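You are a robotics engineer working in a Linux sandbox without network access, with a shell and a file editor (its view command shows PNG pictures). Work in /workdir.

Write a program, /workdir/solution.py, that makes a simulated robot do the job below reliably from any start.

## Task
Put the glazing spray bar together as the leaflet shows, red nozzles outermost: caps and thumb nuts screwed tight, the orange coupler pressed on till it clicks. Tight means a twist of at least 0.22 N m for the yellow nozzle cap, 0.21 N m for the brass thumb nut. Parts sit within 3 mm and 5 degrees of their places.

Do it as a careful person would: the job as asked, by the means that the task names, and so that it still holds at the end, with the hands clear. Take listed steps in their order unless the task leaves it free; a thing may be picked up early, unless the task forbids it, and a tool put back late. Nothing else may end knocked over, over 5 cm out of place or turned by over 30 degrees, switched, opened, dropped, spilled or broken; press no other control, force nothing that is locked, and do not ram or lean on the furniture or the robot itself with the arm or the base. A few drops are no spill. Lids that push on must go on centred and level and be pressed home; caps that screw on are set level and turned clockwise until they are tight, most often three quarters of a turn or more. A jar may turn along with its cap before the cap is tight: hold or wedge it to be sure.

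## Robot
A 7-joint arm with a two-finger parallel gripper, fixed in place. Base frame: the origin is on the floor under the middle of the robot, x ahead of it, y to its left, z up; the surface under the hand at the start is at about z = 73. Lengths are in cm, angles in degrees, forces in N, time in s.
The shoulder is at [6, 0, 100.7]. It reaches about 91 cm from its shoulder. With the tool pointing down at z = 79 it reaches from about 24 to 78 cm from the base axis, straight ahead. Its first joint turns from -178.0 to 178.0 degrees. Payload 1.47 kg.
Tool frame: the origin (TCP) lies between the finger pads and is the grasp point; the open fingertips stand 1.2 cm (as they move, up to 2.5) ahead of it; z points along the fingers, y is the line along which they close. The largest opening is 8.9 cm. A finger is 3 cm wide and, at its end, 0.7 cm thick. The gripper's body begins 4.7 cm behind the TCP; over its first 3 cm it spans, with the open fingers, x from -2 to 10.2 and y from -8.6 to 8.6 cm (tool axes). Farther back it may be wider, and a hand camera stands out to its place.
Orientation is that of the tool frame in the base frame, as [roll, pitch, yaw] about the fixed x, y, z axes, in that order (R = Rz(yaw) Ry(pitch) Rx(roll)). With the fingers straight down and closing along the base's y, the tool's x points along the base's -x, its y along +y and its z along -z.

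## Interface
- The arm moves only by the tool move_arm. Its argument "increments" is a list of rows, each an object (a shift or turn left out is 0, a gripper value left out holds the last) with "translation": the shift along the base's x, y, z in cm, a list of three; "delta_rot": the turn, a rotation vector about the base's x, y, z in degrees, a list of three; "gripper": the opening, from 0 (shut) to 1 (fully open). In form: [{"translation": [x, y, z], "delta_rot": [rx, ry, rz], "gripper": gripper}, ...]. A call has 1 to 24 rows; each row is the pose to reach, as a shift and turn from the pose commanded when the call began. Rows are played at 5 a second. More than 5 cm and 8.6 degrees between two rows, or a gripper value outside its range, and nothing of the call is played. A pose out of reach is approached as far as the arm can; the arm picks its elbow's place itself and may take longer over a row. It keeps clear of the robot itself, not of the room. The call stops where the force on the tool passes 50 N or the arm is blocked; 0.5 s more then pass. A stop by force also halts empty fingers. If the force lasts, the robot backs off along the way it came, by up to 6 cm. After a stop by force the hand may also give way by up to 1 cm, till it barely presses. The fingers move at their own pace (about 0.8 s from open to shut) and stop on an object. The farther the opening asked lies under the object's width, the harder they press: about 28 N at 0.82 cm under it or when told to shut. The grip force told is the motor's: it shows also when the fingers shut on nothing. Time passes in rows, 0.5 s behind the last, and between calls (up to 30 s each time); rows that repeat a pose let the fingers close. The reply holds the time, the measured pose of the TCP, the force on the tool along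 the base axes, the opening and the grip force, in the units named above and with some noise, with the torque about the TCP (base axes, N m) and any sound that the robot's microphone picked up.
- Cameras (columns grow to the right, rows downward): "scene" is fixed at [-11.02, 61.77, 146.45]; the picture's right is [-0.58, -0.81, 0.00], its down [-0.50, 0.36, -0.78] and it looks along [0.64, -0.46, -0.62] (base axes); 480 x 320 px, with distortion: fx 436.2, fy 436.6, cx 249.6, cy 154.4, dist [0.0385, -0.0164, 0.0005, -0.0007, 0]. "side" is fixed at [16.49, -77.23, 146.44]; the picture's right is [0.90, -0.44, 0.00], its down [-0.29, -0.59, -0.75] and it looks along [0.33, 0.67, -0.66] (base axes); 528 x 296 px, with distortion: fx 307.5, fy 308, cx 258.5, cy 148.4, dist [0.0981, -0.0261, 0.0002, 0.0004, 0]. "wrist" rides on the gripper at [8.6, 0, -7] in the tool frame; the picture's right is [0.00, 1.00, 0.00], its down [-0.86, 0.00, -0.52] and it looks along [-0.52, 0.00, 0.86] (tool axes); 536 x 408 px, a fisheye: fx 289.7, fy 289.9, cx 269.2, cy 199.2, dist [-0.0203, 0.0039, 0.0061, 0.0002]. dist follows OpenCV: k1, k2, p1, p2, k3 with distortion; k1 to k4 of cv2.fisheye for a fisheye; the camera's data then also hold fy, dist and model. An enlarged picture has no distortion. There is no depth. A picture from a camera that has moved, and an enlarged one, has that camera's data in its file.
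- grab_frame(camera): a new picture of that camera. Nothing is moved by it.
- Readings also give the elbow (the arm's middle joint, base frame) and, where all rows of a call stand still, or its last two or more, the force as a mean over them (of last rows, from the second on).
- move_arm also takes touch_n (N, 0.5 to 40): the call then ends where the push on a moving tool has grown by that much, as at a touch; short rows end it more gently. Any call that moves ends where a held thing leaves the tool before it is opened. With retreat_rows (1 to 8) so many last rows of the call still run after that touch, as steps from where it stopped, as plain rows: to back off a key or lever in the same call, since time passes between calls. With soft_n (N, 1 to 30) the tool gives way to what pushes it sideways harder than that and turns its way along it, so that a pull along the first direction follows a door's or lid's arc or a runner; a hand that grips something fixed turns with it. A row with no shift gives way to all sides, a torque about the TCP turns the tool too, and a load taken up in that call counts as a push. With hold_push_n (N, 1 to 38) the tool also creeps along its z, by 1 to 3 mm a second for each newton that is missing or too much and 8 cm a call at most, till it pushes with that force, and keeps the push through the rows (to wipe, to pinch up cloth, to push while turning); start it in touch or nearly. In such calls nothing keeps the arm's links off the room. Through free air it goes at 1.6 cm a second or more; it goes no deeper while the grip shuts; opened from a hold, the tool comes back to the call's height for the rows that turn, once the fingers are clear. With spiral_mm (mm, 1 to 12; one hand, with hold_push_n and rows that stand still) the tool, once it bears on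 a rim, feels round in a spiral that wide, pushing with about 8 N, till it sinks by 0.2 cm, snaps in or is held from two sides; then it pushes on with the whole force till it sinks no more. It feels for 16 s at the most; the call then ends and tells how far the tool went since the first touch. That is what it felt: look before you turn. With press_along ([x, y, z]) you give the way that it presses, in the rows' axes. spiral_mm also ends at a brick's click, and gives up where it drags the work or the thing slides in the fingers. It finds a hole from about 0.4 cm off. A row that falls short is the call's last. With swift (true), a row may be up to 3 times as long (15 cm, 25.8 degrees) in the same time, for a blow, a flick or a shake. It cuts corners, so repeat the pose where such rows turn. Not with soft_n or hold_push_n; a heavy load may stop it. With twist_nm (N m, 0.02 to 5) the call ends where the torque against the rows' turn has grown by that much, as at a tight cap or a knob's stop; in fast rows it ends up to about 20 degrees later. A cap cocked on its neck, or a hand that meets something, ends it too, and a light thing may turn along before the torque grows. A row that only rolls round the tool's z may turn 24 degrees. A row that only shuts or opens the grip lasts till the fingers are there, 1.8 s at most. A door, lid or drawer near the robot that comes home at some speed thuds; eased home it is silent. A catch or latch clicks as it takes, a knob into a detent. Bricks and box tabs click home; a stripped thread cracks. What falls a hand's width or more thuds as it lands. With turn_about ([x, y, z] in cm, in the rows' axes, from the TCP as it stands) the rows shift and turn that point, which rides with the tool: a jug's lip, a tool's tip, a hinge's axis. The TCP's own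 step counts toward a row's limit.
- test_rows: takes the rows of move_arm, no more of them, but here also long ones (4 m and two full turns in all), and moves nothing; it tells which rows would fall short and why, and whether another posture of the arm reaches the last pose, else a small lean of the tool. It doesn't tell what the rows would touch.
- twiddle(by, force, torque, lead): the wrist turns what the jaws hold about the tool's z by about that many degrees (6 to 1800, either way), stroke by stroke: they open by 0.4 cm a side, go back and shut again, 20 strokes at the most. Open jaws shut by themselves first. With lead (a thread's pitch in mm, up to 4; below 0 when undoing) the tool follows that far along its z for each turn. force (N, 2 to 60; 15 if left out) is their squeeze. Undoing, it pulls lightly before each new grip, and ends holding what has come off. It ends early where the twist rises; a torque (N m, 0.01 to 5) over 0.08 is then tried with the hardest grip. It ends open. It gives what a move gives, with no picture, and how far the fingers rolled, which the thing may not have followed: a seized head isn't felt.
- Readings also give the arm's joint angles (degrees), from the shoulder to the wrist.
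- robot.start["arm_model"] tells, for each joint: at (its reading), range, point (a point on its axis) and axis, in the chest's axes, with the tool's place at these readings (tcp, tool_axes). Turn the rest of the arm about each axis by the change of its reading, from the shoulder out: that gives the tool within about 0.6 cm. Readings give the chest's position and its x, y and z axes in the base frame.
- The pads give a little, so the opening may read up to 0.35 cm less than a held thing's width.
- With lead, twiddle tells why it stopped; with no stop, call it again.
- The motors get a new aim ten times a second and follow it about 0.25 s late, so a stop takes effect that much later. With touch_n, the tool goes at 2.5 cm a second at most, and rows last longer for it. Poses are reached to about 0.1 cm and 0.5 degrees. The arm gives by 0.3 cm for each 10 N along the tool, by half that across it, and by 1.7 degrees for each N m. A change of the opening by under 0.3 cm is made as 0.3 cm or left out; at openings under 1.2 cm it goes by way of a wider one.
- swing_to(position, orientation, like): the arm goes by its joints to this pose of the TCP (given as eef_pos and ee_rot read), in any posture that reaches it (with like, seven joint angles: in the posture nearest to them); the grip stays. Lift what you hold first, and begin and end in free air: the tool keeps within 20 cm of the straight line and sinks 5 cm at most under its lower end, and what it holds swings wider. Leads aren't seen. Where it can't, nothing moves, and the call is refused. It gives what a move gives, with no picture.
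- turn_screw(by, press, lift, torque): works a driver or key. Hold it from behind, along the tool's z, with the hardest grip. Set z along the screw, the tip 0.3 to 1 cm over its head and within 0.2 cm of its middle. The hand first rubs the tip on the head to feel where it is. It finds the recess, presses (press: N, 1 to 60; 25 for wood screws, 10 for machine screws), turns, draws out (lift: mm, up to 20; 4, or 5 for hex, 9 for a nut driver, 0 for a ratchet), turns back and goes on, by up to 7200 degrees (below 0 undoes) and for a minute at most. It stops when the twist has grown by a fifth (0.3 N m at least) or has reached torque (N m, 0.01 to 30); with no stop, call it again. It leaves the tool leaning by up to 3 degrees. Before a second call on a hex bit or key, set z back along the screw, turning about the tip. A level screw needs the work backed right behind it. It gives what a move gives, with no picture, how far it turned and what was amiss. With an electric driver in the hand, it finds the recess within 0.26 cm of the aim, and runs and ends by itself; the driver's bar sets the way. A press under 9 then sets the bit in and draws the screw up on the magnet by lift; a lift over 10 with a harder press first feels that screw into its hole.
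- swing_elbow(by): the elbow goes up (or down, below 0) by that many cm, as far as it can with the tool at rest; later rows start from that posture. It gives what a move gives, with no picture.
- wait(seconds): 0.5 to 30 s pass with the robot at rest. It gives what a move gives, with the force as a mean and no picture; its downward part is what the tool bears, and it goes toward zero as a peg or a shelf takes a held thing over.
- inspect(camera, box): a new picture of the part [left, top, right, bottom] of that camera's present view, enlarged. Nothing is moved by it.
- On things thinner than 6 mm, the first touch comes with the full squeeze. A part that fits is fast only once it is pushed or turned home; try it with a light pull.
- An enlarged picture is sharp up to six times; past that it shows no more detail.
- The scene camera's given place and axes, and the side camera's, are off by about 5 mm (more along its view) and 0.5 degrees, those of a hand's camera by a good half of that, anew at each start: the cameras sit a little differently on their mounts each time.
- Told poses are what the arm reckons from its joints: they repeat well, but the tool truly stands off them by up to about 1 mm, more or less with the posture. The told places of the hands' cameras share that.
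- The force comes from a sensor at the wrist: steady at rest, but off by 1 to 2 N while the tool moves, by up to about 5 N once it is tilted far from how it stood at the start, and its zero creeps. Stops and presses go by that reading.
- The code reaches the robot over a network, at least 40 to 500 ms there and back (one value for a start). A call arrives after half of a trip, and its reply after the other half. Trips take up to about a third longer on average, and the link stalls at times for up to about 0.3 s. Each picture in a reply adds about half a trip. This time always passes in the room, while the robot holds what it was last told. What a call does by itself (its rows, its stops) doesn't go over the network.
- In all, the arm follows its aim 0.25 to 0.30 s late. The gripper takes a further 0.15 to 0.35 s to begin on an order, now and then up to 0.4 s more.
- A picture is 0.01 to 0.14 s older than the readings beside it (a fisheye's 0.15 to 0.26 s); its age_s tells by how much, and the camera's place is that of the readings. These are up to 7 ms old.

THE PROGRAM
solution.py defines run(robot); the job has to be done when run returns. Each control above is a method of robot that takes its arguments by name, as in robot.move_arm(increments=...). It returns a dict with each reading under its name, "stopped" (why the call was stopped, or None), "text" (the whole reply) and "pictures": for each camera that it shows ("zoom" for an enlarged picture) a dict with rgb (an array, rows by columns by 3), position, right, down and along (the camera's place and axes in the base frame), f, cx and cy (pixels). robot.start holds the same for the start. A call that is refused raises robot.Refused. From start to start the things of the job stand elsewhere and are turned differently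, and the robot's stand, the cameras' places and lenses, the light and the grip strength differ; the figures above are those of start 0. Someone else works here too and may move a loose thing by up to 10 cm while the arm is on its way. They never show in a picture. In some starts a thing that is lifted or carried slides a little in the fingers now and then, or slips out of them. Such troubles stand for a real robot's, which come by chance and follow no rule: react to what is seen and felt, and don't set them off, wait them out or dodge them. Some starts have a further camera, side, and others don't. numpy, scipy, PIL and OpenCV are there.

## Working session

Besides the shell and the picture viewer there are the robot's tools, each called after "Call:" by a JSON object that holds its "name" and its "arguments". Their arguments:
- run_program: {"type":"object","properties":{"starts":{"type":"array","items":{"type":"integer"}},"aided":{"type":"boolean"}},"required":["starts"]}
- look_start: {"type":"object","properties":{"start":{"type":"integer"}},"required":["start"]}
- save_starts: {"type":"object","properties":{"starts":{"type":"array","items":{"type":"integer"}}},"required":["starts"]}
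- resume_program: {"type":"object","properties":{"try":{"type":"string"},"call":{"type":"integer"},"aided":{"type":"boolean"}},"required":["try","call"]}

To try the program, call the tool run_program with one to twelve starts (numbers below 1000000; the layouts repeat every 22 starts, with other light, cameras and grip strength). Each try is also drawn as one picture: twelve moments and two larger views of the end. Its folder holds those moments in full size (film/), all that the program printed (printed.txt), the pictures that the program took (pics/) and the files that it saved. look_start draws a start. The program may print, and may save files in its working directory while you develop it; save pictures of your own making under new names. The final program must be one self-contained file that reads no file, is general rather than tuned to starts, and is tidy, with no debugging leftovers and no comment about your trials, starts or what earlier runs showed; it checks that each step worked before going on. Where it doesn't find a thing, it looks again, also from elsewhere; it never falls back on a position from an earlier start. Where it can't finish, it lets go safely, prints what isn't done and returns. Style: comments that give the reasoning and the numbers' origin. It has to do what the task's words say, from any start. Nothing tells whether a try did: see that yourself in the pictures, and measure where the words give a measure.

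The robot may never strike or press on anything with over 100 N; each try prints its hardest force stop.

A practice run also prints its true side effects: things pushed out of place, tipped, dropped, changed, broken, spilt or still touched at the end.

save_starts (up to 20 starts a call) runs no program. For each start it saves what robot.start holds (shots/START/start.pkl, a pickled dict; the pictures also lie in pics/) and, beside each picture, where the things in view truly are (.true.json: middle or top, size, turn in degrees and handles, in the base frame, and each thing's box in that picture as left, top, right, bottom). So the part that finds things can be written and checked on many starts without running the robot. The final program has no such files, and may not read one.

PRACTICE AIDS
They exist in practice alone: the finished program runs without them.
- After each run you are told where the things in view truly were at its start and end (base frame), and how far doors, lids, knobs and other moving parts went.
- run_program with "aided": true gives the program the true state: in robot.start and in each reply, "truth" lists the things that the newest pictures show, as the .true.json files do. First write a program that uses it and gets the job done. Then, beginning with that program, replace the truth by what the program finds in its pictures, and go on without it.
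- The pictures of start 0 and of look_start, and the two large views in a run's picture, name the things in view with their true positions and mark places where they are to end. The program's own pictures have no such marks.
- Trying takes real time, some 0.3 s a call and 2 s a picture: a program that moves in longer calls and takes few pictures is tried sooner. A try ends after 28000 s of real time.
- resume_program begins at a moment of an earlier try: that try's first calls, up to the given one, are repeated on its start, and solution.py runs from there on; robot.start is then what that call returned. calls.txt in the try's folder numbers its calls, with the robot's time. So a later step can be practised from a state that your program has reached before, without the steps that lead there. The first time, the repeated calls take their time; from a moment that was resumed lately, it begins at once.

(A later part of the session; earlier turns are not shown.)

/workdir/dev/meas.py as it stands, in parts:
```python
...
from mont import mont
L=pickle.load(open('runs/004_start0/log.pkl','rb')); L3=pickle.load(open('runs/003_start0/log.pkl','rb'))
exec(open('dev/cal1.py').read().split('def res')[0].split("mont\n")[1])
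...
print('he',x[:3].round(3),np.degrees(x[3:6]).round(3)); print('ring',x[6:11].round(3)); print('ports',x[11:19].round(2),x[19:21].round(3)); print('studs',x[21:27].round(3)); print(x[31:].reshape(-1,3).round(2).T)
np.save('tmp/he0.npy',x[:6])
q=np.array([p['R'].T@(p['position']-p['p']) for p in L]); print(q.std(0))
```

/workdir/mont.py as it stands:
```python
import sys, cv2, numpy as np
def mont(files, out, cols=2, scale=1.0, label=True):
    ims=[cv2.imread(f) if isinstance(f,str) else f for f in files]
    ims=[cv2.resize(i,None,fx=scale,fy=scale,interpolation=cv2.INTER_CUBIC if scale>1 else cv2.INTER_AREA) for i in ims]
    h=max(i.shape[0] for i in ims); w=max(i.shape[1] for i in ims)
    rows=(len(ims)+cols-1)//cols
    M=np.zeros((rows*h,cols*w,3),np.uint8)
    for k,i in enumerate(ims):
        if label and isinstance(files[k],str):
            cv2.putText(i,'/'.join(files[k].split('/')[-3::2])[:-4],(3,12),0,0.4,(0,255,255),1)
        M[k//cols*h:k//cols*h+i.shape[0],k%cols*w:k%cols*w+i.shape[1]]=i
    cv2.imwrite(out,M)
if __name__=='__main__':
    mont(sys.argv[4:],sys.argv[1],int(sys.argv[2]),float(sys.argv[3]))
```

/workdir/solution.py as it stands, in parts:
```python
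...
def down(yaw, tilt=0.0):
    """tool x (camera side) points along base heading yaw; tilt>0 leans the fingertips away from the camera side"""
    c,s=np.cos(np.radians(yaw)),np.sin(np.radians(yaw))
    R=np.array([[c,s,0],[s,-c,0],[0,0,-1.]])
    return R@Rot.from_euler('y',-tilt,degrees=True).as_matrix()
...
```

```bash
cd /workdir; grep -v "times; it" runs/005_start0/printed.txt | cut -c1-150 | head -120; python3 - <<'E'
import pickle,cv2,glob
from mont import mont
L=pickle.load(open('runs/005_start0/log.pkl','rb'))
mont([p['rgb'][...,::-1].copy() for p in L[10:]],'tmp/a.png',3,.8)
E
```

```text
like [  2.2 -10.6  -0.  111.3  -0.   79.3 -87.8]
swing 2.6 [48.4, 1.66, 107.01] [-179.8, -0.1, 89.8] None [3.3, -10.5, -1.0, 111.2, -0.1, 79.5, -87.4] [0.1, 0.0, -0.2] 8.88
clock: 2.6
eef_pos: [48.4, 1.66, 107.01]
ee_rot: [-179.8, -0.1, 89.8]
force: [0.1, 0.0, -0.2]
wrist_torque: [0.0, 0.0, 0.01]
grip_width: 8.88
grip_force: 0.0
joint angles: [3.3, -10.5, -1.0, 111.2, -0.1, 79.5, -87.4]
elbow: [5.79, -0.12, 130.51]
chest position: [0.01, 0.01, 100.71]
chest axes: [[1.0, 0.0, 0.0], [0.0, 1.0, 0.0], [0.0, 0.0, 1.0]]
fly 4.5 [44.95, -5.05, 84.0] [179.9, 0.1, 90.0] None [-0.3, -2.6, -7.1, 143.2, -0.6, 39.3, -96.9] [0.1, -0.1, -0.1] 8.88
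  w 5.8 [44.98, -5.03, 84.05] [179.8, 0.1, 90.0] None [-0.3, -2.7, -7.1, 143.2, -0.7, 39.3, -96.8] [0.1, 0.0, 0.0] 8.88
  w 7.2 [44.97, -5.03, 84.05] [179.9, 0.1, 90.0] None [-0.3, -2.7, -7.1, 143.2, -0.7, 39.3, -96.8] [0.3, 0.0, 0.0] 8.88
  w 8.4 [44.97, -5.03, 84.05] [179.9, 0.1, 90.0] None [-0.3, -2.7, -7.1, 143.2, -0.7, 39.3, -96.8] [0.2, -0.1, 0.1] 8.88
0 0.03 err [ 0.02 -0.09  0.05] [ 0.01 -0.08  0.05] [-0.1 -0.1  0. ]
0 0.03 err [0.05 0.02 0.05] [0.04 0.01 0.05] [-0.1 -0.1  0. ]
0 0.1 err [ 0.05 -0.07  0.05] [ 0.05 -0.07  0.05] [-0.1 -0.1  0. ]
0 0.1 err [-0.01  0.03  0.06] [-0.01  0.02  0.06] [-0.1 -0.1  0. ]
0 -0.03 err [0.02 0.02 0.06] [0.02 0.02 0.06] [-0.1 -0.1  0. ]
0 -0.03 err [0.05 0.02 0.06] [0.05 0.02 0.06] [-0.1 -0.1  0. ]
0 -0.1 err [ 0.   -0.01  0.04] [ 0.01 -0.01  0.04] [-0.1 -0.1  0. ]
0 -0.1 err [-0.03 -0.03  0.04] [-0.02 -0.03  0.05] [-0.1 -0.1  0. ]
0 -0.1 err [ 0.08 -0.03  0.05] [ 0.08 -0.03  0.05] [-0.1 -0.1  0. ]
0 0.5 err [ 0.04 -0.02  0.06] [ 0.04 -0.04  0.07] [-0.1 -0.1  0. ]
0 -0.5 err [0.05 0.   0.05] [ 0.02 -0.01  0.05] [-0.1 -0.1  0. ]
1 0.03 err [ 0.02 -0.04  0.05] [ 0.02 -0.04  0.05] [-0.1 -0.1  0. ]
1 0.03 err [0.05 0.03 0.05] [0.05 0.01 0.05] [-0.1 -0.1  0. ]
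1 0.1 err [-0.03 -0.03  0.04] [0.02 0.02 0.03] [-0.1 -0.1  0. ]
1 0.1 err [ 0.02 -0.08  0.03] [ 0.02 -0.08  0.03] [-0.1 -0.1  0. ]
1 -0.03 err [ 0.02 -0.05  0.03] [ 0.02 -0.05  0.03] [-0.1 -0.1  0. ]
1 -0.03 err [ 0.02 -0.02  0.03] [ 0.02 -0.02  0.03] [-0.1 -0.1  0. ]
1 -0.1 err [ 0.03 -0.06  0.05] [ 0.03 -0.05  0.04] [-0.1 -0.1  0. ]
1 -0.1 err [0.03 0.05 0.04] [0.03 0.05 0.04] [-0.1 -0.1  0. ]
1 -0.1 err [ 0.05 -0.01  0.07] [0.04 0.   0.06] [-0.1 -0.1  0. ]
1 0.5 err [ 0.07 -0.04  0.04] [ 0.07 -0.04  0.04] [-0.1 -0.1  0.1]
1 -0.5 err [ 0.02 -0.03  0.05] [ 0.02 -0.01  0.04] [-0.1 -0.1  0. ]
2 0.03 err [ 0.03 -0.01  0.02] [ 0.03 -0.01  0.02] [-0.1 -0.1  0. ]
2 0.03 err [ 0.03 -0.01 -0.01] [ 0.03 -0.01 -0.01] [-0.1 -0.1  0. ]
2 0.1 err [ 0.02 -0.01 -0.02] [ 0.01  0.   -0.03] [-0.1 -0.1  0. ]
2 0.1 err [ 0.02 -0.03 -0.01] [ 0.01 -0.03 -0.02] [-0.1 -0.1  0. ]
2 -0.03 err [ 0.01 -0.03  0.01] [ 0.01 -0.02  0.01] [-0.1 -0.1  0. ]
2 -0.03 err [ 0.02 -0.02  0.05] [ 0.01 -0.03  0.04] [-0.1 -0.1  0. ]
2 -0.1 err [0.01 0.   0.03] [-0.    0.    0.04] [-0.1 -0.1  0. ]
2 -0.1 err [0.01 0.   0.04] [ 0.01 -0.01  0.05] [-0.1 -0.1  0. ]
2 -0.1 err [-0.    0.    0.04] [-0.    0.    0.05] [-0.1 -0.1  0. ]
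2 0.5 err [-0.02 -0.03  0.02] [-0.   -0.03  0.02] [-0.1 -0.1  0. ]
2 -0.5 err [ 0.04 -0.01  0.06] [ 0.02 -0.01  0.04] [-0.1 -0.1  0. ]
rot 0 0.2 err [ 0.02 -0.01  0.04] [-0.3 -0.1  0. ]
rot 0 0.2 err [ 0.01 -0.02  0.04] [-0.1 -0.4  0.1]
rot 0 0.2 err [ 0.02 -0.02  0.04] [-0.3 -0.4 -0. ]
rot 0 -0.2 err [ 0.02 -0.02  0.04] [-0.1 -0.4 -0. ]
rot 0 -0.2 err [ 0.02 -0.02  0.04] [ 0.1 -0.4 -0. ]
rot 0 -0.2 err [ 0.03 -0.01  0.04] [-0.1 -0.2  0. ]
rot 0 -0.5 err [0.02 0.01 0.04] [-0.3 -0.3  0.1]
rot 0 0.5 err [ 0.03 -0.01  0.05] [-0.1 -0.2  0. ]
rot 1 0.2 err [ 0.02 -0.01  0.05] [-0.1 -0.4  0. ]
rot 1 0.2 err [ 0.03 -0.01  0.05] [-0.1 -0.6  0.1]
rot 1 0.2 err [ 0.04 -0.01  0.05] [-0.2 -0.1  0.1]
rot 1 -0.2 err [ 0.04 -0.01  0.05] [-0.2  0.1 -0. ]
rot 1 -0.2 err [ 0.02 -0.01  0.05] [-0.1 -0.4  0. ]
rot 1 -0.2 err [ 0.02 -0.01  0.05] [-0.1 -0.2  0. ]
rot 1 -0.5 err [ 0.01 -0.02  0.05] [-0.  -0.4 -0. ]
rot 1 0.5 err [ 0.02 -0.01  0.06] [-0.1 -0.2  0. ]
rot 2 0.2 err [ 0.02 -0.01  0.05] [-0.1 -0.2  0.3]
rot 2 0.2 err [ 0.02 -0.01  0.05] [-0.1 -0.2  0.1]
rot 2 0.2 err [ 0.02 -0.01  0.05] [-0.1 -0.2 -0.1]
rot 2 -0.2 err [ 0.02 -0.01  0.05] [-0.1 -0.2  0.1]
rot 2 -0.2 err [ 0.02 -0.01  0.05] [-0.1 -0.2  0.3]
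rot 2 -0.2 err [ 0.02 -0.01  0.05] [-0.1 -0.2  0. ]
rot 2 -0.5 err [ 0.02 -0.01  0.05] [-0.1 -0.2  0. ]
rot 2 0.5 err [ 0.02 -0.01  0.05] [-0.1 -0.2  0. ]
like [ -15.9   20.5    0.   110.3   -0.    49.2 -140. ]
swing 112.5 [57.69, -14.7, 85.08] [-180.0, -0.2, 124.3] None [-16.3, 20.6, 0.5, 110.2, -0.1, 49.4, -140.1] [0.1, -0.1, -0.2] 8.88
like [-15.9  20.5   0.  110.3  -0.   49.2 -45. ]
swing 116.8 [57.7, -14.75, 85.08] [-180.0, -0.1, 29.2] None [-15.5, 20.5, -0.5, 110.4, 0.2, 49.1, -45.3] [0.6, 0.0, -0.2] 8.88
like [-15.9  20.5   0.  110.3  -0.   49.2  45. ]
swing 121.1 [57.72, -14.72, 85.09] [179.9, -0.2, -60.8] None [-15.8, 20.5, 0.0, 110.3, -0.3, 49.2, 45.2] [0.3, -0.1, -0.1] 8.88
like [-15.9  20.5  -0.  110.3  -0.   49.2 140. ]
swing 125.5 [57.68, -14.66, 85.07] [-179.9, -0.1, -155.8] None [-13.8, 20.4, -2.1, 110.5, 0.8, 49.1, 139.5] [0.3, -0.3, -0.2] 8.88
fly 130.4 [57.74, -14.76, 85.14] [179.9, -0.1, -60.8] None [-25.1, 20.8, 10.1, 110.2, -4.9, 49.4, 48.3] [0.4, -0.4, -0.1] 8.88
fly 135.1 [57.65, -14.71, 85.12] [179.7, 0.2, 29.0] None [-38.7, 22.3, 25.1, 110.3, -12.5, 50.0, -36.2] [0.2, -0.1, -0.2] 8.88
fly 140.2 [57.75, -14.72, 85.12] [-179.4, -0.2, 124.1] None [-52.9, 27.0, 41.6, 108.8, -22.6, 53.1, -124.6] [0.4, -0.1, 0.1] 8.88
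fly 143.2 [49.67, -8.74, 85.11] [-179.5, 0.0, 123.9] None [-60.1, 8.2, 49.3, 131.1, -9.4, 44.3, -128.1] [0.3, 0.1, 0.0] 8.88
fly 147.1 [49.75, -23.61, 85.16] [-179.7, 0.2, 124.2] None [-68.3, 18.1, 42.0, 119.7, -16.8, 47.9, -140.4] [0.1, -0.2, 0.3] 8.88
fly 150.3 [53.63, -14.73, 95.09] [-179.6, 0.2, 124.2] None [-62.7, 9.3, 48.1, 111.9, -8.3, 62.1, -135.1] [0.3, -0.5, -0.3] 8.88
c 155.8 [50.93, -50.08, 81.98] [-179.8, -0.2, 41.9] None [-59.4, 51.4, 18.4, 67.0, -15.6, 64.1, -82.5] [0.2, -0.1, -0.1] 8.88
c 159.7 [51.1, -49.97, 81.94] [179.8, -0.2, 101.9] None [-65.7, 53.8, 29.7, 66.8, -25.7, 65.8, -137.7] [0.5, 0.1, -0.1] 8.88
c 169.0 [51.02, -50.0, 82.03] [-179.8, 0.0, -138.2] None [-39.1, 50.3, -14.3, 68.1, 12.3, 62.8, 84.2] [0.4, -0.2, -0.2] 8.88
c 173.0 [51.04, -49.97, 81.95] [180.0, 0.0, 162.0] None [-32.8, 52.6, -25.2, 67.2, 22.0, 64.8, 139.6] [0.5, -0.2, 0.0] 8.88
c 177.9 [50.93, -50.0, 81.96] [-180.0, 25.0, -138.5] None [-54.5, 52.9, -2.2, 64.3, 28.6, 68.9, 70.7] [0.2, -0.1, -0.2] 8.88
```

View /workdir/tmp/a.png

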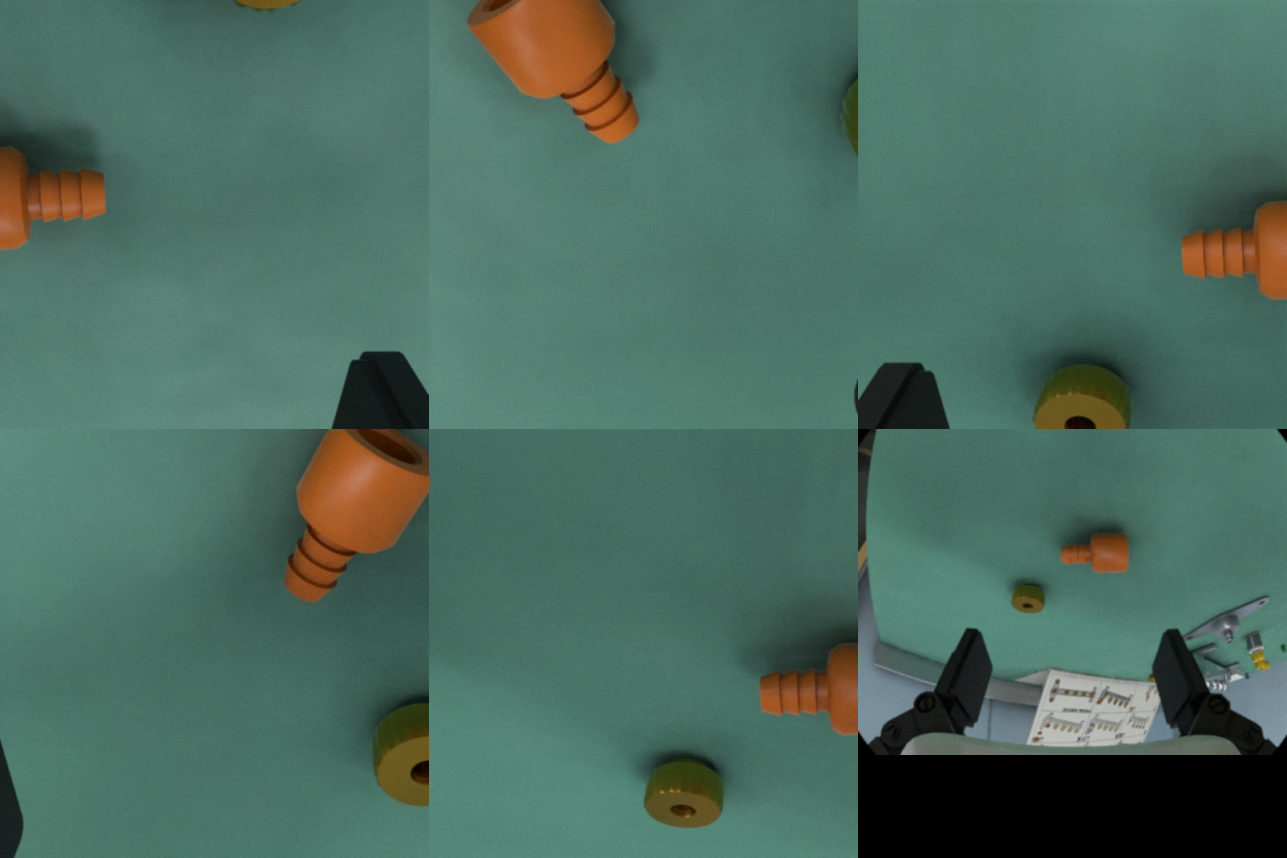

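```bash
cd /workdir; grep -a dict_keys runs/005_start0/printed.txt | cut -c1-400
mkdir -p src; cat > src/s1_math.py <<'E'


# ---------------------------------------------------------------- small maths

UP = np.array([0.0, 0.0, 1.0])


def unit(v):
    return v / max(np.linalg.norm(v), 1e-12)


def wrap(angle):
    return (angle + 180.0) % 360.0 - 180.0


def heading(v):
    return np.degrees(np.arctan2(v[1], v[0]))


def level(angle):
    """The horizontal unit vector with this heading."""
    return np.array([np.cos(np.radians(angle)), np.sin(np.radians(angle)), 0.0])


def turn(vector):
    """Rotation matrix of a rotation vector in degrees."""
    return cv2.Rodrigues(np.radians(np.asarray(vector, float)))[0]


def turn_vector(matrix):
    return Rotation.from_matrix(matrix).as_rotvec(degrees=True)


def angle_between(a, b):
    return np.degrees(np.arctan2(np.linalg.norm(np.cross(a, b)), np.dot(a, b)))


def swing(a, b):
    """The least rotation that takes direction a to direction b."""
    axis = np.cross(a, b)
    if np.linalg.norm(axis) < 1e-9:
        axis = np.cross(a, [0.6, 0.8, 0.0])
    return turn(unit(axis) * angle_between(a, b))


def across(a, b):
    """Horizontal distance."""
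    return float(np.hypot(a[0] - b[0], a[1] - b[1]))


class Pose:
    """A frame: origin p and axes R. A part's z runs up its axis from its foot."""

    def __init__(self, p, R=None):
        self.p = np.array(p, float)
        self.R = np.eye(3) if R is None else np.array(R, float)

    def __mul__(self, other):
        return Pose(self.p + self.R @ other.p, self.R @ other.R)

    def inverse(self):
        return Pose(-self.R.T @ self.p, self.R.T)

    def outer(self, points):
        return np.asarray(points, float) @ self.R.T + self.p

    def inner(self, points):
        return (np.asarray(points, float) - self.p) @ self.R

    def shifted(self, by):
        return Pose(self.p + by, self.R)

    def at(self, height):
        return self.p + height * self.axis

    @property
    def axis(self):
        return self.R[:, 2]

    @property
    def tilt(self):
        return angle_between(self.axis, UP)

    @property
    def yaw(self):
        return heading(self.R[:, 0])


def flat(p, yaw=0.0):
    return Pose(p, turn(UP * yaw))


def hand_axes(yaw, lean=0.0):
    """Fingers down, camera towards heading yaw. lean > 0 tips the camera's side down."""
    return turn(UP * yaw) @ np.diag([1.0, -1.0, -1.0]) @ turn([0.0, -lean, 0.0])
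E
cat > src/s3_view.py <<'E'


# ---------------------------------------------------------------- pictures

def sample(image, uv, nearest=False):
    """The image's values at pixel places uv (any leading shape); zero outside."""
    points = uv.reshape(-1, 2).astype(np.float32)
    count = len(points)
    grid = np.pad(points, ((0, -count % 1024), (0, 0))).reshape(-1, 1024, 2)
    out = cv2.remap(image, grid, None, cv2.INTER_NEAREST if nearest else cv2.INTER_LINEAR)
    return out.reshape((-1,) + image.shape[2:])[:count].reshape(uv.shape[:-1] + image.shape[2:])


class View:
    """One picture with its camera. mount is the correction to the told camera pose."""

    def __init__(self, picture, mount=None):
        self.rgb = np.asarray(picture["rgb"])
        self.size = np.array(self.rgb.shape[1::-1])
        axes = np.array([picture["right"], picture["down"], picture["along"]], float).T
        left, _, right = np.linalg.svd(axes)
        self.told = Pose(picture["position"], left @ right)
        self.camera = self.told * mount if mount else self.told
        self.f = np.array([picture["f"], picture.get("fy", picture["f"])], float)
        self.centre = np.array([picture["cx"], picture["cy"]], float)
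        self.dist = np.array(picture.get("dist", np.zeros(5)), float)
        self.fisheye = picture.get("model") == "fisheye"

    def bend(self, r):
        """Radial distortion factor; the tangential terms are worth under 0.3 px."""
        k = self.dist if self.fisheye else self.dist[[0, 1, 4]]
        return 1.0 + sum(c * r ** (2 * i + 2) for i, c in enumerate(k))

    def project(self, points):
        v = self.camera.inner(points)
        off = np.maximum(np.hypot(v[..., 0], v[..., 1]), 1e-9)
        if self.fisheye:
            r = np.minimum(np.arctan2(off, v[..., 2]), 1.5)
        else:
            r = np.minimum(off / np.maximum(v[..., 2], 1e-6), 1.5 if self.dist.any() else 50.0)
        return v[..., :2] * (r * self.bend(r) / off)[..., None] * self.f + self.centre

    def ray(self, uv):
        v = (np.asarray(uv, float) - self.centre) / self.f
        bent = r = max(np.linalg.norm(v), 1e-9)
        for _ in range(6):
            r = bent / self.bend(r)
        angle = r if self.fisheye else np.arctan(r)
        return self.camera.R @ np.append(v / bent * np.sin(angle), np.cos(angle))

    def on_level(self, uv, z):
        d = self.ray(uv)
        return self.camera.p + d * (z - self.camera.p[2]) / min(d[2], -1e-3)

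    def holds(self, uv, margin=0.0):
        return ((uv >= margin) & (uv <= self.size - 1 - margin)).all(-1)

    def scale(self, point):
        """Pixels per cm at this point."""
        return self.f[0] / np.linalg.norm(point - self.camera.p)

    @cached_property
    def tones(self):
        """Log colours: an edge is then as strong in shadow as in full light."""
        return np.log(cv2.GaussianBlur(self.rgb.astype(np.float32), (0, 0), 1.1) + 20.0)

    @cached_property
    def edge_field(self):
        """Each pixel's edge direction as a doubled angle, its length 0 to 1 by contrast."""
        soft = cv2.GaussianBlur(self.tones, (0, 0), 1.3)
        gx, gy = cv2.Sobel(soft, -1, 1, 0) / 8, cv2.Sobel(soft, -1, 0, 1) / 8
        field = np.dstack([(gx * gx - gy * gy).sum(2), (2 * gx * gy).sum(2)])
        return field / (np.linalg.norm(field, axis=2, keepdims=True) + FAINT_EDGE ** 2)


# ---------------------------------------------------------------- fitting a shape to edges

# A step of about 8 % in brightness, spread by the blur, has this slope in log colour per
# pixel. It is some three times what the grain gives.
FAINT_EDGE = 0.02


def visible_edges(view, shape, pose, screens):
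    """The shape's edge points that the camera can see, in its own frame, with their tangents."""
    eye = pose.inner(view.camera.p)
    points, tangents = shape.edges(eye)
    world = pose.outer(points)
    seen = view.holds(view.project(world), 4) & ~shape.hides(points, eye)
    for other, where in screens:
        seen &= ~other.hides(where.inner(world), where.inner(view.camera.p))
    return points[seen], tangents[seen]


def drawn(view, pose, points, tangents):
    uv = view.project(pose.outer(points))
    step = view.project(pose.outer(points + 0.01 * tangents)) - uv
    step /= np.linalg.norm(step, axis=1, keepdims=True) + 1e-12
    return uv, np.c_[step[:, 1], -step[:, 0]]


def nearest_edges(view, uv, normals, reach):
    """How far along each normal the best edge lies, and its strength."""
    steps = np.arange(-reach - 1.0, reach + 1.01, 0.5)
    line = uv[:, None] + normals[:, None] * steps[None, :, None]
    side = 1.5 * normals[:, None, ::-1] * [1, -1]
    tones = sum(sample(view.tones, line + k * side) for k in (-1, 0, 1)) / 3
    slope = np.linalg.norm(tones[:, 2:] - tones[:, :-2], axis=2) * view.holds(line[:, 1:-1], 2)
    peak = (slope[:, 1:-1] >= slope[:, :-2]) & (slope[:, 1:-1] > slope[:, 2:])
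    merit = peak * np.sqrt(slope[:, 1:-1]) * np.exp(-0.5 * (steps[2:-2] / (0.7 * reach)) ** 2)
    row, best = np.arange(len(uv)), merit.argmax(1) + 1
    a, b, c = slope[row, best - 1], slope[row, best], slope[row, best + 1]
    offset = steps[best + 1] + 0.25 * (a - c) / np.minimum(a - 2 * b + c, -1e-9)
    found = merit.max(1) > 0
    return np.where(found, offset, reach), b * found


def slide(view, shape, pose, reach, screens=(), keep=UP):
    """Shift the pose square to keep, by up to reach cm in the picture, onto the best edges."""
    points, tangents = visible_edges(view, shape, pose, screens)
    if len(points) < 12:
        return pose, 0.0
    thin = slice(None, None, len(points) // 130 + 1)
    uv, n = drawn(view, pose, points[thin], tangents[thin])
    doubled = np.c_[n[:, 0] ** 2 - n[:, 1] ** 2, 2 * n[:, 0] * n[:, 1]].astype(np.float32)
    middle = pose.outer(points.mean(0))
    span = np.arange(0.0, reach * view.scale(middle) + 1.0, 2.5)
    span = np.r_[-span[:0:-1], span]
    shifts = np.stack(np.meshgrid(span, span), -1).reshape(-1, 2)
    merit = np.einsum("spk,pk->s", sample(view.edge_field, uv + shifts[:, None], True), doubled)
    d = view.ray(view.project(middle) + shifts[merit.argmax()])
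    moved = view.camera.p + d * ((middle - view.camera.p) @ keep) / (d @ keep)
    return pose.shifted(moved - middle), merit.max() / len(uv)


def refine(view, shape, pose, spread, prior=None, axes=None, screens=(), reaches=(7, 5, 3, 2, 2)):
    """Least-squares fit of the pose to the picture's edges.

    spread tells how far the pose may be from prior: three shifts (cm) and three turns
    (degrees) along axes. Returns the pose and the share of its edges that the picture confirms.
    """
    prior = prior or pose
    axes = np.eye(3) if axes is None else axes
    firmness = 1.0 / np.maximum(np.array(spread, float), 1e-4) ** 2
    for reach in reaches:
        points, tangents = visible_edges(view, shape, pose, screens)
        if len(points) < 12:
            return pose, 0.0
        uv, normals = drawn(view, pose, points, tangents)
        offset, strength = nearest_edges(view, uv, normals, reach)
        goal = uv + normals * offset[:, None]
        trust = strength ** 2 / (strength ** 2 + FAINT_EDGE ** 2)
        for _ in range(3):
            world = pose.outer(points)
            uv = view.project(world)
            miss = ((goal - uv) * normals).sum(1)
            moves = [np.broadcast_to(a, world.shape) for a in axes.T]
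            moves += [np.radians(np.cross(a, world - pose.p)) for a in axes.T]
            J = np.stack([((view.project(world + 1e-3 * m) - uv) * normals).sum(1) * 1e3
                          for m in moves], 1)
            # Neighbouring points err alike, so the outline counts as 16 readings of 0.3 px.
            weight = trust / (1 + (miss / (0.3 * reach)) ** 2) ** 2 * 16 / len(uv) / 0.3 ** 2
            gone = np.r_[(pose.p - prior.p) @ axes, turn_vector(pose.R @ prior.R.T) @ axes]
            step = np.linalg.solve(J.T @ (J * weight[:, None]) + np.diag(firmness),
                                   J.T @ (weight * miss) - firmness * gone)
            pose = Pose(pose.p + axes @ step[:3], turn(axes @ step[3:]) @ pose.R)
    return pose, float(np.mean(trust * np.exp(-0.5 * (miss / 1.2) ** 2)))
E
cat > src/s2_shapes.py <<'E'


# ---------------------------------------------------------------- shapes

def circle(radius, height, centre=(0.0, 0.0), start=0.0, end=360.0):
    """Points and tangents along a level arc."""
    count = max(6, int((end - start) / 360 * (24 + 30 * radius)))
    t = np.radians(start + (end - start) * (np.arange(count) + 0.5) / count)
    c, s = np.cos(t), np.sin(t)
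    return (np.c_[centre[0] + radius * c, centre[1] + radius * s, 0 * t + height],
            np.c_[-s, c, 0 * t])


def segment(a, b, pitch=0.14):
    """Points and tangents along a straight edge."""
    a, b = np.array(a, float), np.array(b, float)
    count = max(2, int(np.linalg.norm(b - a) / pitch))
    t = (np.arange(count)[:, None] + 0.5) / count
    return a + t * (b - a), np.tile(unit(b - a), (count, 1))


def joined(pieces):
    return np.vstack([p[0] for p in pieces]), np.vstack([p[1] for p in pieces])


class Turned:
    """A turned part. section is its outline as (radius, height) corners, going up the
    outside and down the bore; a corner with a third entry shows no clean edge."""

    CELL = 0.01

    def __init__(self, section, more=(), ribbed=()):
        self.section = np.array([c[:2] for c in section], float)
        self.radius, self.height = self.section.max(0)
        self.rims = joined([circle(*c) for c in section if len(c) == 2] + list(more))
        self.walls = [(a, b) for a, b in zip(self.section, self.section[1:])
                      if b[1] - a[1] > 0.25 and a[1] not in ribbed]
        cells = np.round(self.section / self.CELL).astype(np.int32)
        body = cv2.fillPoly(np.zeros(cells.max(0)[::-1] + 3, np.uint8), [cells], 1)
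        self.body = cv2.erode(body, np.ones((5, 5), np.uint8))

    def edges(self, eye):
        """The rims, and the lines where the walls turn away from the eye."""
        pieces = [self.rims]
        for (r0, h0), (r1, h1) in self.walls:
            cosine = (r0 + (r1 - r0) / (h1 - h0) * (eye[2] - h0)) / (np.hypot(*eye[:2]) + 1e-9)
            if abs(cosine) < 0.9:
                for sign in (-1, 1):
                    out = level(heading(eye) + sign * np.degrees(np.arccos(cosine)))
                    pieces.append(segment(r0 * out + h0 * UP, r1 * out + h1 * UP))
        return joined(pieces)

    def hides(self, points, eye):
        way = eye - points
        way /= np.linalg.norm(way, axis=1, keepdims=True)
        steps = np.r_[0.04:0.4:0.04, 0.4:9.0:0.12]
        path = points[:, None] + way[:, None] * steps[None, :, None]
        cells = np.dstack([np.hypot(path[..., 0], path[..., 1]), path[..., 2]]) / self.CELL
        return sample(self.body, cells, True).any(1)
E
cat > dev/dims.py <<'E'
import sys,pickle; sys.path+=['.']
import numpy as np,cv2
from functools import cached_property
from scipy.spatial.transform import Rotation
from scipy.optimize import least_squares
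for f in ('s1_math','s2_shapes','s3_view'): exec(open(f'src/{f}.py').read())
from mont import mont
he=np.load('tmp/he0.npy'); M=Pose(he[:3],turn(np.degrees(he[3:])))
L=pickle.load(open('runs/004_start0/log.pkl','rb')); L3=pickle.load(open('runs/003_start0/log.pkl','rb'));L5=pickle.load(open('runs/005_start0/log.pkl','rb'))
def overlay(v,sh,pose,screens=(),k=1):
    im=cv2.resize(v.rgb[...,::-1],None,fx=k,fy=k,interpolation=cv2.INTER_CUBIC); P,T=visible_edges(v,sh,pose,screens)
    for u in v.project(pose.outer(P)): cv2.circle(im,tuple(((u*k+(k-1)/2)*16).round().astype(int)),16,(255,255,255) if im[int(u[1]*k),int(u[0]*k)].mean()<110 else (0,0,255),-1,cv2.LINE_AA,4)
    return im
x_='x'
D={
'strainer':(lambda a:[(a[0],0),(a[0],a[1],x_),(1.0,a[1]),(1.0,a[2]-a[3]),(1.0-a[3],a[2]),(a[4],a[2]),(a[5],a[6]),(a[5],1.9,x_),(0,1.9,x_),(0,0,x_)],[.65,1.7,2.7,.08,.7,.55,2.55],[(L[29],[55.3,52.4]),(L[30],[55.3,52.4])]),
'green':(lambda a:[(a[0],0),(a[0],a[1],x_),(1.0,a[1]),(1.0,a[2]),(a[3],a[2]),(a[3],a[4],x_),(a[5],a[6]),(a[7],a[6]),(a[7],0,x_)],[.45,.4,.7,.62,2.2,.5,2.4,.15],[(L[28],[38.3,16.5]),(L3[2],[46.9,-1.6])]),
'red':(lambda a:[(a[0],0),(a[0],a[1],x_),(1.0,a[1]),(1.0,a[2]),(a[3],a[2]),(a[3],a[4],x_),(a[5],a[6]),(a[7],a[6]),(a[7],0,x_)],[.45,.4,.7,.62,1.9,.5,2.1,.15],[(L[31],[71.6,17.5])]),
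'cap':(lambda a:[(a[0],0),(a[0],a[1],x_),(a[2],a[3]),(a[4],a[3]),(a[4],a[5]),(1.2,a[5],x_),(1.2,0,x_)],[1.65,2.5,1.45,2.8,.7,2.5],[(L[27],[46.2,7.3]),(L3[0],[46.2,7.3])]),
'nut':(lambda a:[(.9,0,x_),(.9,a[0],x_),(a[1],a[0]),(a[1],a[2]-.1,x_),(a[3],a[2]),(a[4],a[2]),(a[4],0,x_)],[.6,1.5,1.8,1.4,.5],[(L[24],[58.8,-48.5]),(L3[6],[58.8,-48.5])]),
'filter':(lambda a:[(a[0],0),(a[0],a[1],x_),(a[2],a[1]),(a[2],a[3]-a[4]),(a[2]-a[4],a[3]),(a[5],a[3]),(a[5],a[6]),(a[5],0.2,x_),(0,.2,x_),(0,0,x_)],[1.5,3.0,1.55,3.4,.08,1.2,3.0],[(L[26],[45.3,-10.6]),(L3[3],[45.3,-10.6])]),
'cover':(lambda a:[(a[0],.5,x_),(a[0],a[1]-.2,x_),(a[2],a[1]),(a[3],a[1],x_),(a[3],a[4]-.2,x_),(a[5],a[4]),(a[6],a[4]),(a[6],.5,x_)],[2.05,1.9,1.85,.62,3.35,.5,.38],[(L[22],[47.8,-24.8]),(L3[5],[47.8,-24.8])]),
}
def dims(name,f,a,views,poses=None,spread=(1,1,.05,.2,.2,0)):
    a=np.array(a); a0=a.copy(); V=[View(p,M) for p,_ in views]
    sh=Turned(f(a)); poses=poses or [slide(v,sh,Pose(c+[73]),.7)[0] for v,(_,c) in zip(V,views)]
    z0=[p.p[2] for p in poses]
    for reach in (12,9,7,5,4,3,2,2):
        sh=Turned(f(a)); obs=[]
        for i,v in enumerate(V):
            poses[i],q=refine(v,sh,poses[i],spread,prior=Pose([*poses[i].p[:2],z0[i]]),reaches=(reach,))
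            eye=poses[i].inner(v.camera.p); P,T=sh.edges(eye); ok=v.holds(v.project(poses[i].outer(P)),4)&~sh.hides(P,eye); P,T=P[ok],T[ok]
            uv,n=drawn(v,poses[i],P,T); o,s=nearest_edges(v,uv,n,reach); w=s**2/(s**2+.02**2)/(1+(o/(.4*reach))**2)**2
            # derivative by nearest corner interpolation
            S=sh.section; rh=np.c_[np.hypot(P[:,0],P[:,1]),P[:,2]]; A,B=S[:-1],S[1:]
            t=np.clip(((rh[:,None]-A)*(B-A)).sum(2)/(((B-A)**2).sum(1)+1e-9),0,1); k=np.linalg.norm(A+t[...,None]*(B-A)-rh[:,None],axis=2).argmin(1); t=t[np.arange(len(k)),k][:,None]
            J=[]
            for j in range(len(a)):
                b=a.copy(); b[j]+=1e-3; dS=np.array([c[:2] for c in f(b)])-S; d=dS[k]*(1-t)+dS[k+1]*t
                Q=P+np.c_[P[:,:2]/rh[:,:1]*d[:,:1],d[:,1]]; J.append(((v.project(poses[i].outer(Q))-uv)*n).sum(1)*1e3)
            Jp=np.zeros((len(P),3*len(V)))
            for j in range(3): Jp[:,3*i+j]=((v.project(poses[i].outer(P)+1e-3*np.eye(3)[j])-uv)*n).sum(1)*1e3
            obs.append((np.c_[np.array(J).T,Jp],o,w,q))
        J=np.vstack([o[0] for o in obs]);o=np.concatenate([o[1] for o in obs]);w=np.concatenate([o[2] for o in obs])
        lam=np.r_[np.ones(len(a))*300,np.tile([1,1,3000],len(V))]; g=np.r_[a-a0,np.ravel([[0,0,p.p[2]-z] for p,z in zip(poses,z0)])]
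        st=np.linalg.solve(J.T@(J*w[:,None])+np.diag(lam),J.T@(w*o)-lam*g); a=a+st[:len(a)]
        poses=[p.shifted(st[len(a)+3*i:len(a)+3*i+3]) for i,p in enumerate(poses)]
    print(name,a.round(3),[(p.p.round(2),round(o[3],2)) for p,o in zip(poses,obs)])
    return [overlay(v,Turned(f(a)),p) for v,p in zip(V,poses)]
if __name__=='__main__':
    ims=[]
    for n,(f,a,views) in D.items(): ims+=[i[60:476,60:476] for i in dims(n,f,a,views)]
    ims+=[i[60:476,60:476] for i in dims('port',lambda a:[(a[0],-1.2,x_),(a[0],-.2,x_),(a[1],0),(a[2],0),(a[3],a[4]),(a[3],-1.2,x_)],[1.15,1.0,.85,.73,-.12],[(L[10],0),(L[11],0),(L[15],0)],[Pose([57.79,-6.2,79.93]),Pose([57.88,.26,79.93]),Pose([57.98,6.74,79.93])])] if 0 else []
    mont(ims,'tmp/a.png',4,1)
E
python3 dev/dims.py
```

```text
dict_keys(['stopped', 'text', '5.20 times; it has an f, cx and cy of its own', 'pictures'])
strainer [0.646 1.723 2.597 0.055 0.638 0.537 2.494] [(array([55.16, 52.41, 72.95]), 0.8), (array([55.2 , 52.41, 72.96]), 0.78)]
green [0.505 0.354 0.638 0.63  2.2   0.484 2.321 0.143] [(array([38.08, 16.57, 72.95]), 0.63), (array([46.76, -1.66, 73.02]), 0.63)]
red [0.479 0.425 0.722 0.644 1.9   0.477 2.099 0.173] [(array([71.59, 17.47, 73.  ]), 0.63)]
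cap [1.667 2.382 1.467 2.704 0.723 2.312] [(array([46.13,  7.3 , 72.99]), 0.9), (array([46.16,  7.17, 73.  ]), 0.88)]
nut [0.557 1.467 1.761 1.388 0.48 ] [(array([ 58.76, -48.39,  72.99]), 0.85), (array([ 58.67, -48.36,  73.01]), 0.85)]
filter [1.473 2.839 1.524 3.335 0.101 1.157 2.844] [(array([ 45.23, -10.51,  72.99]), 0.83), (array([ 45.19, -10.61,  73.  ]), 0.78)]
cover [2.005 1.937 1.822 0.678 3.314 0.419 0.419] [(array([ 47.9 , -24.74,  73.  ]), 0.93), (array([ 47.77, -24.88,  73.  ]), 0.88)]
```

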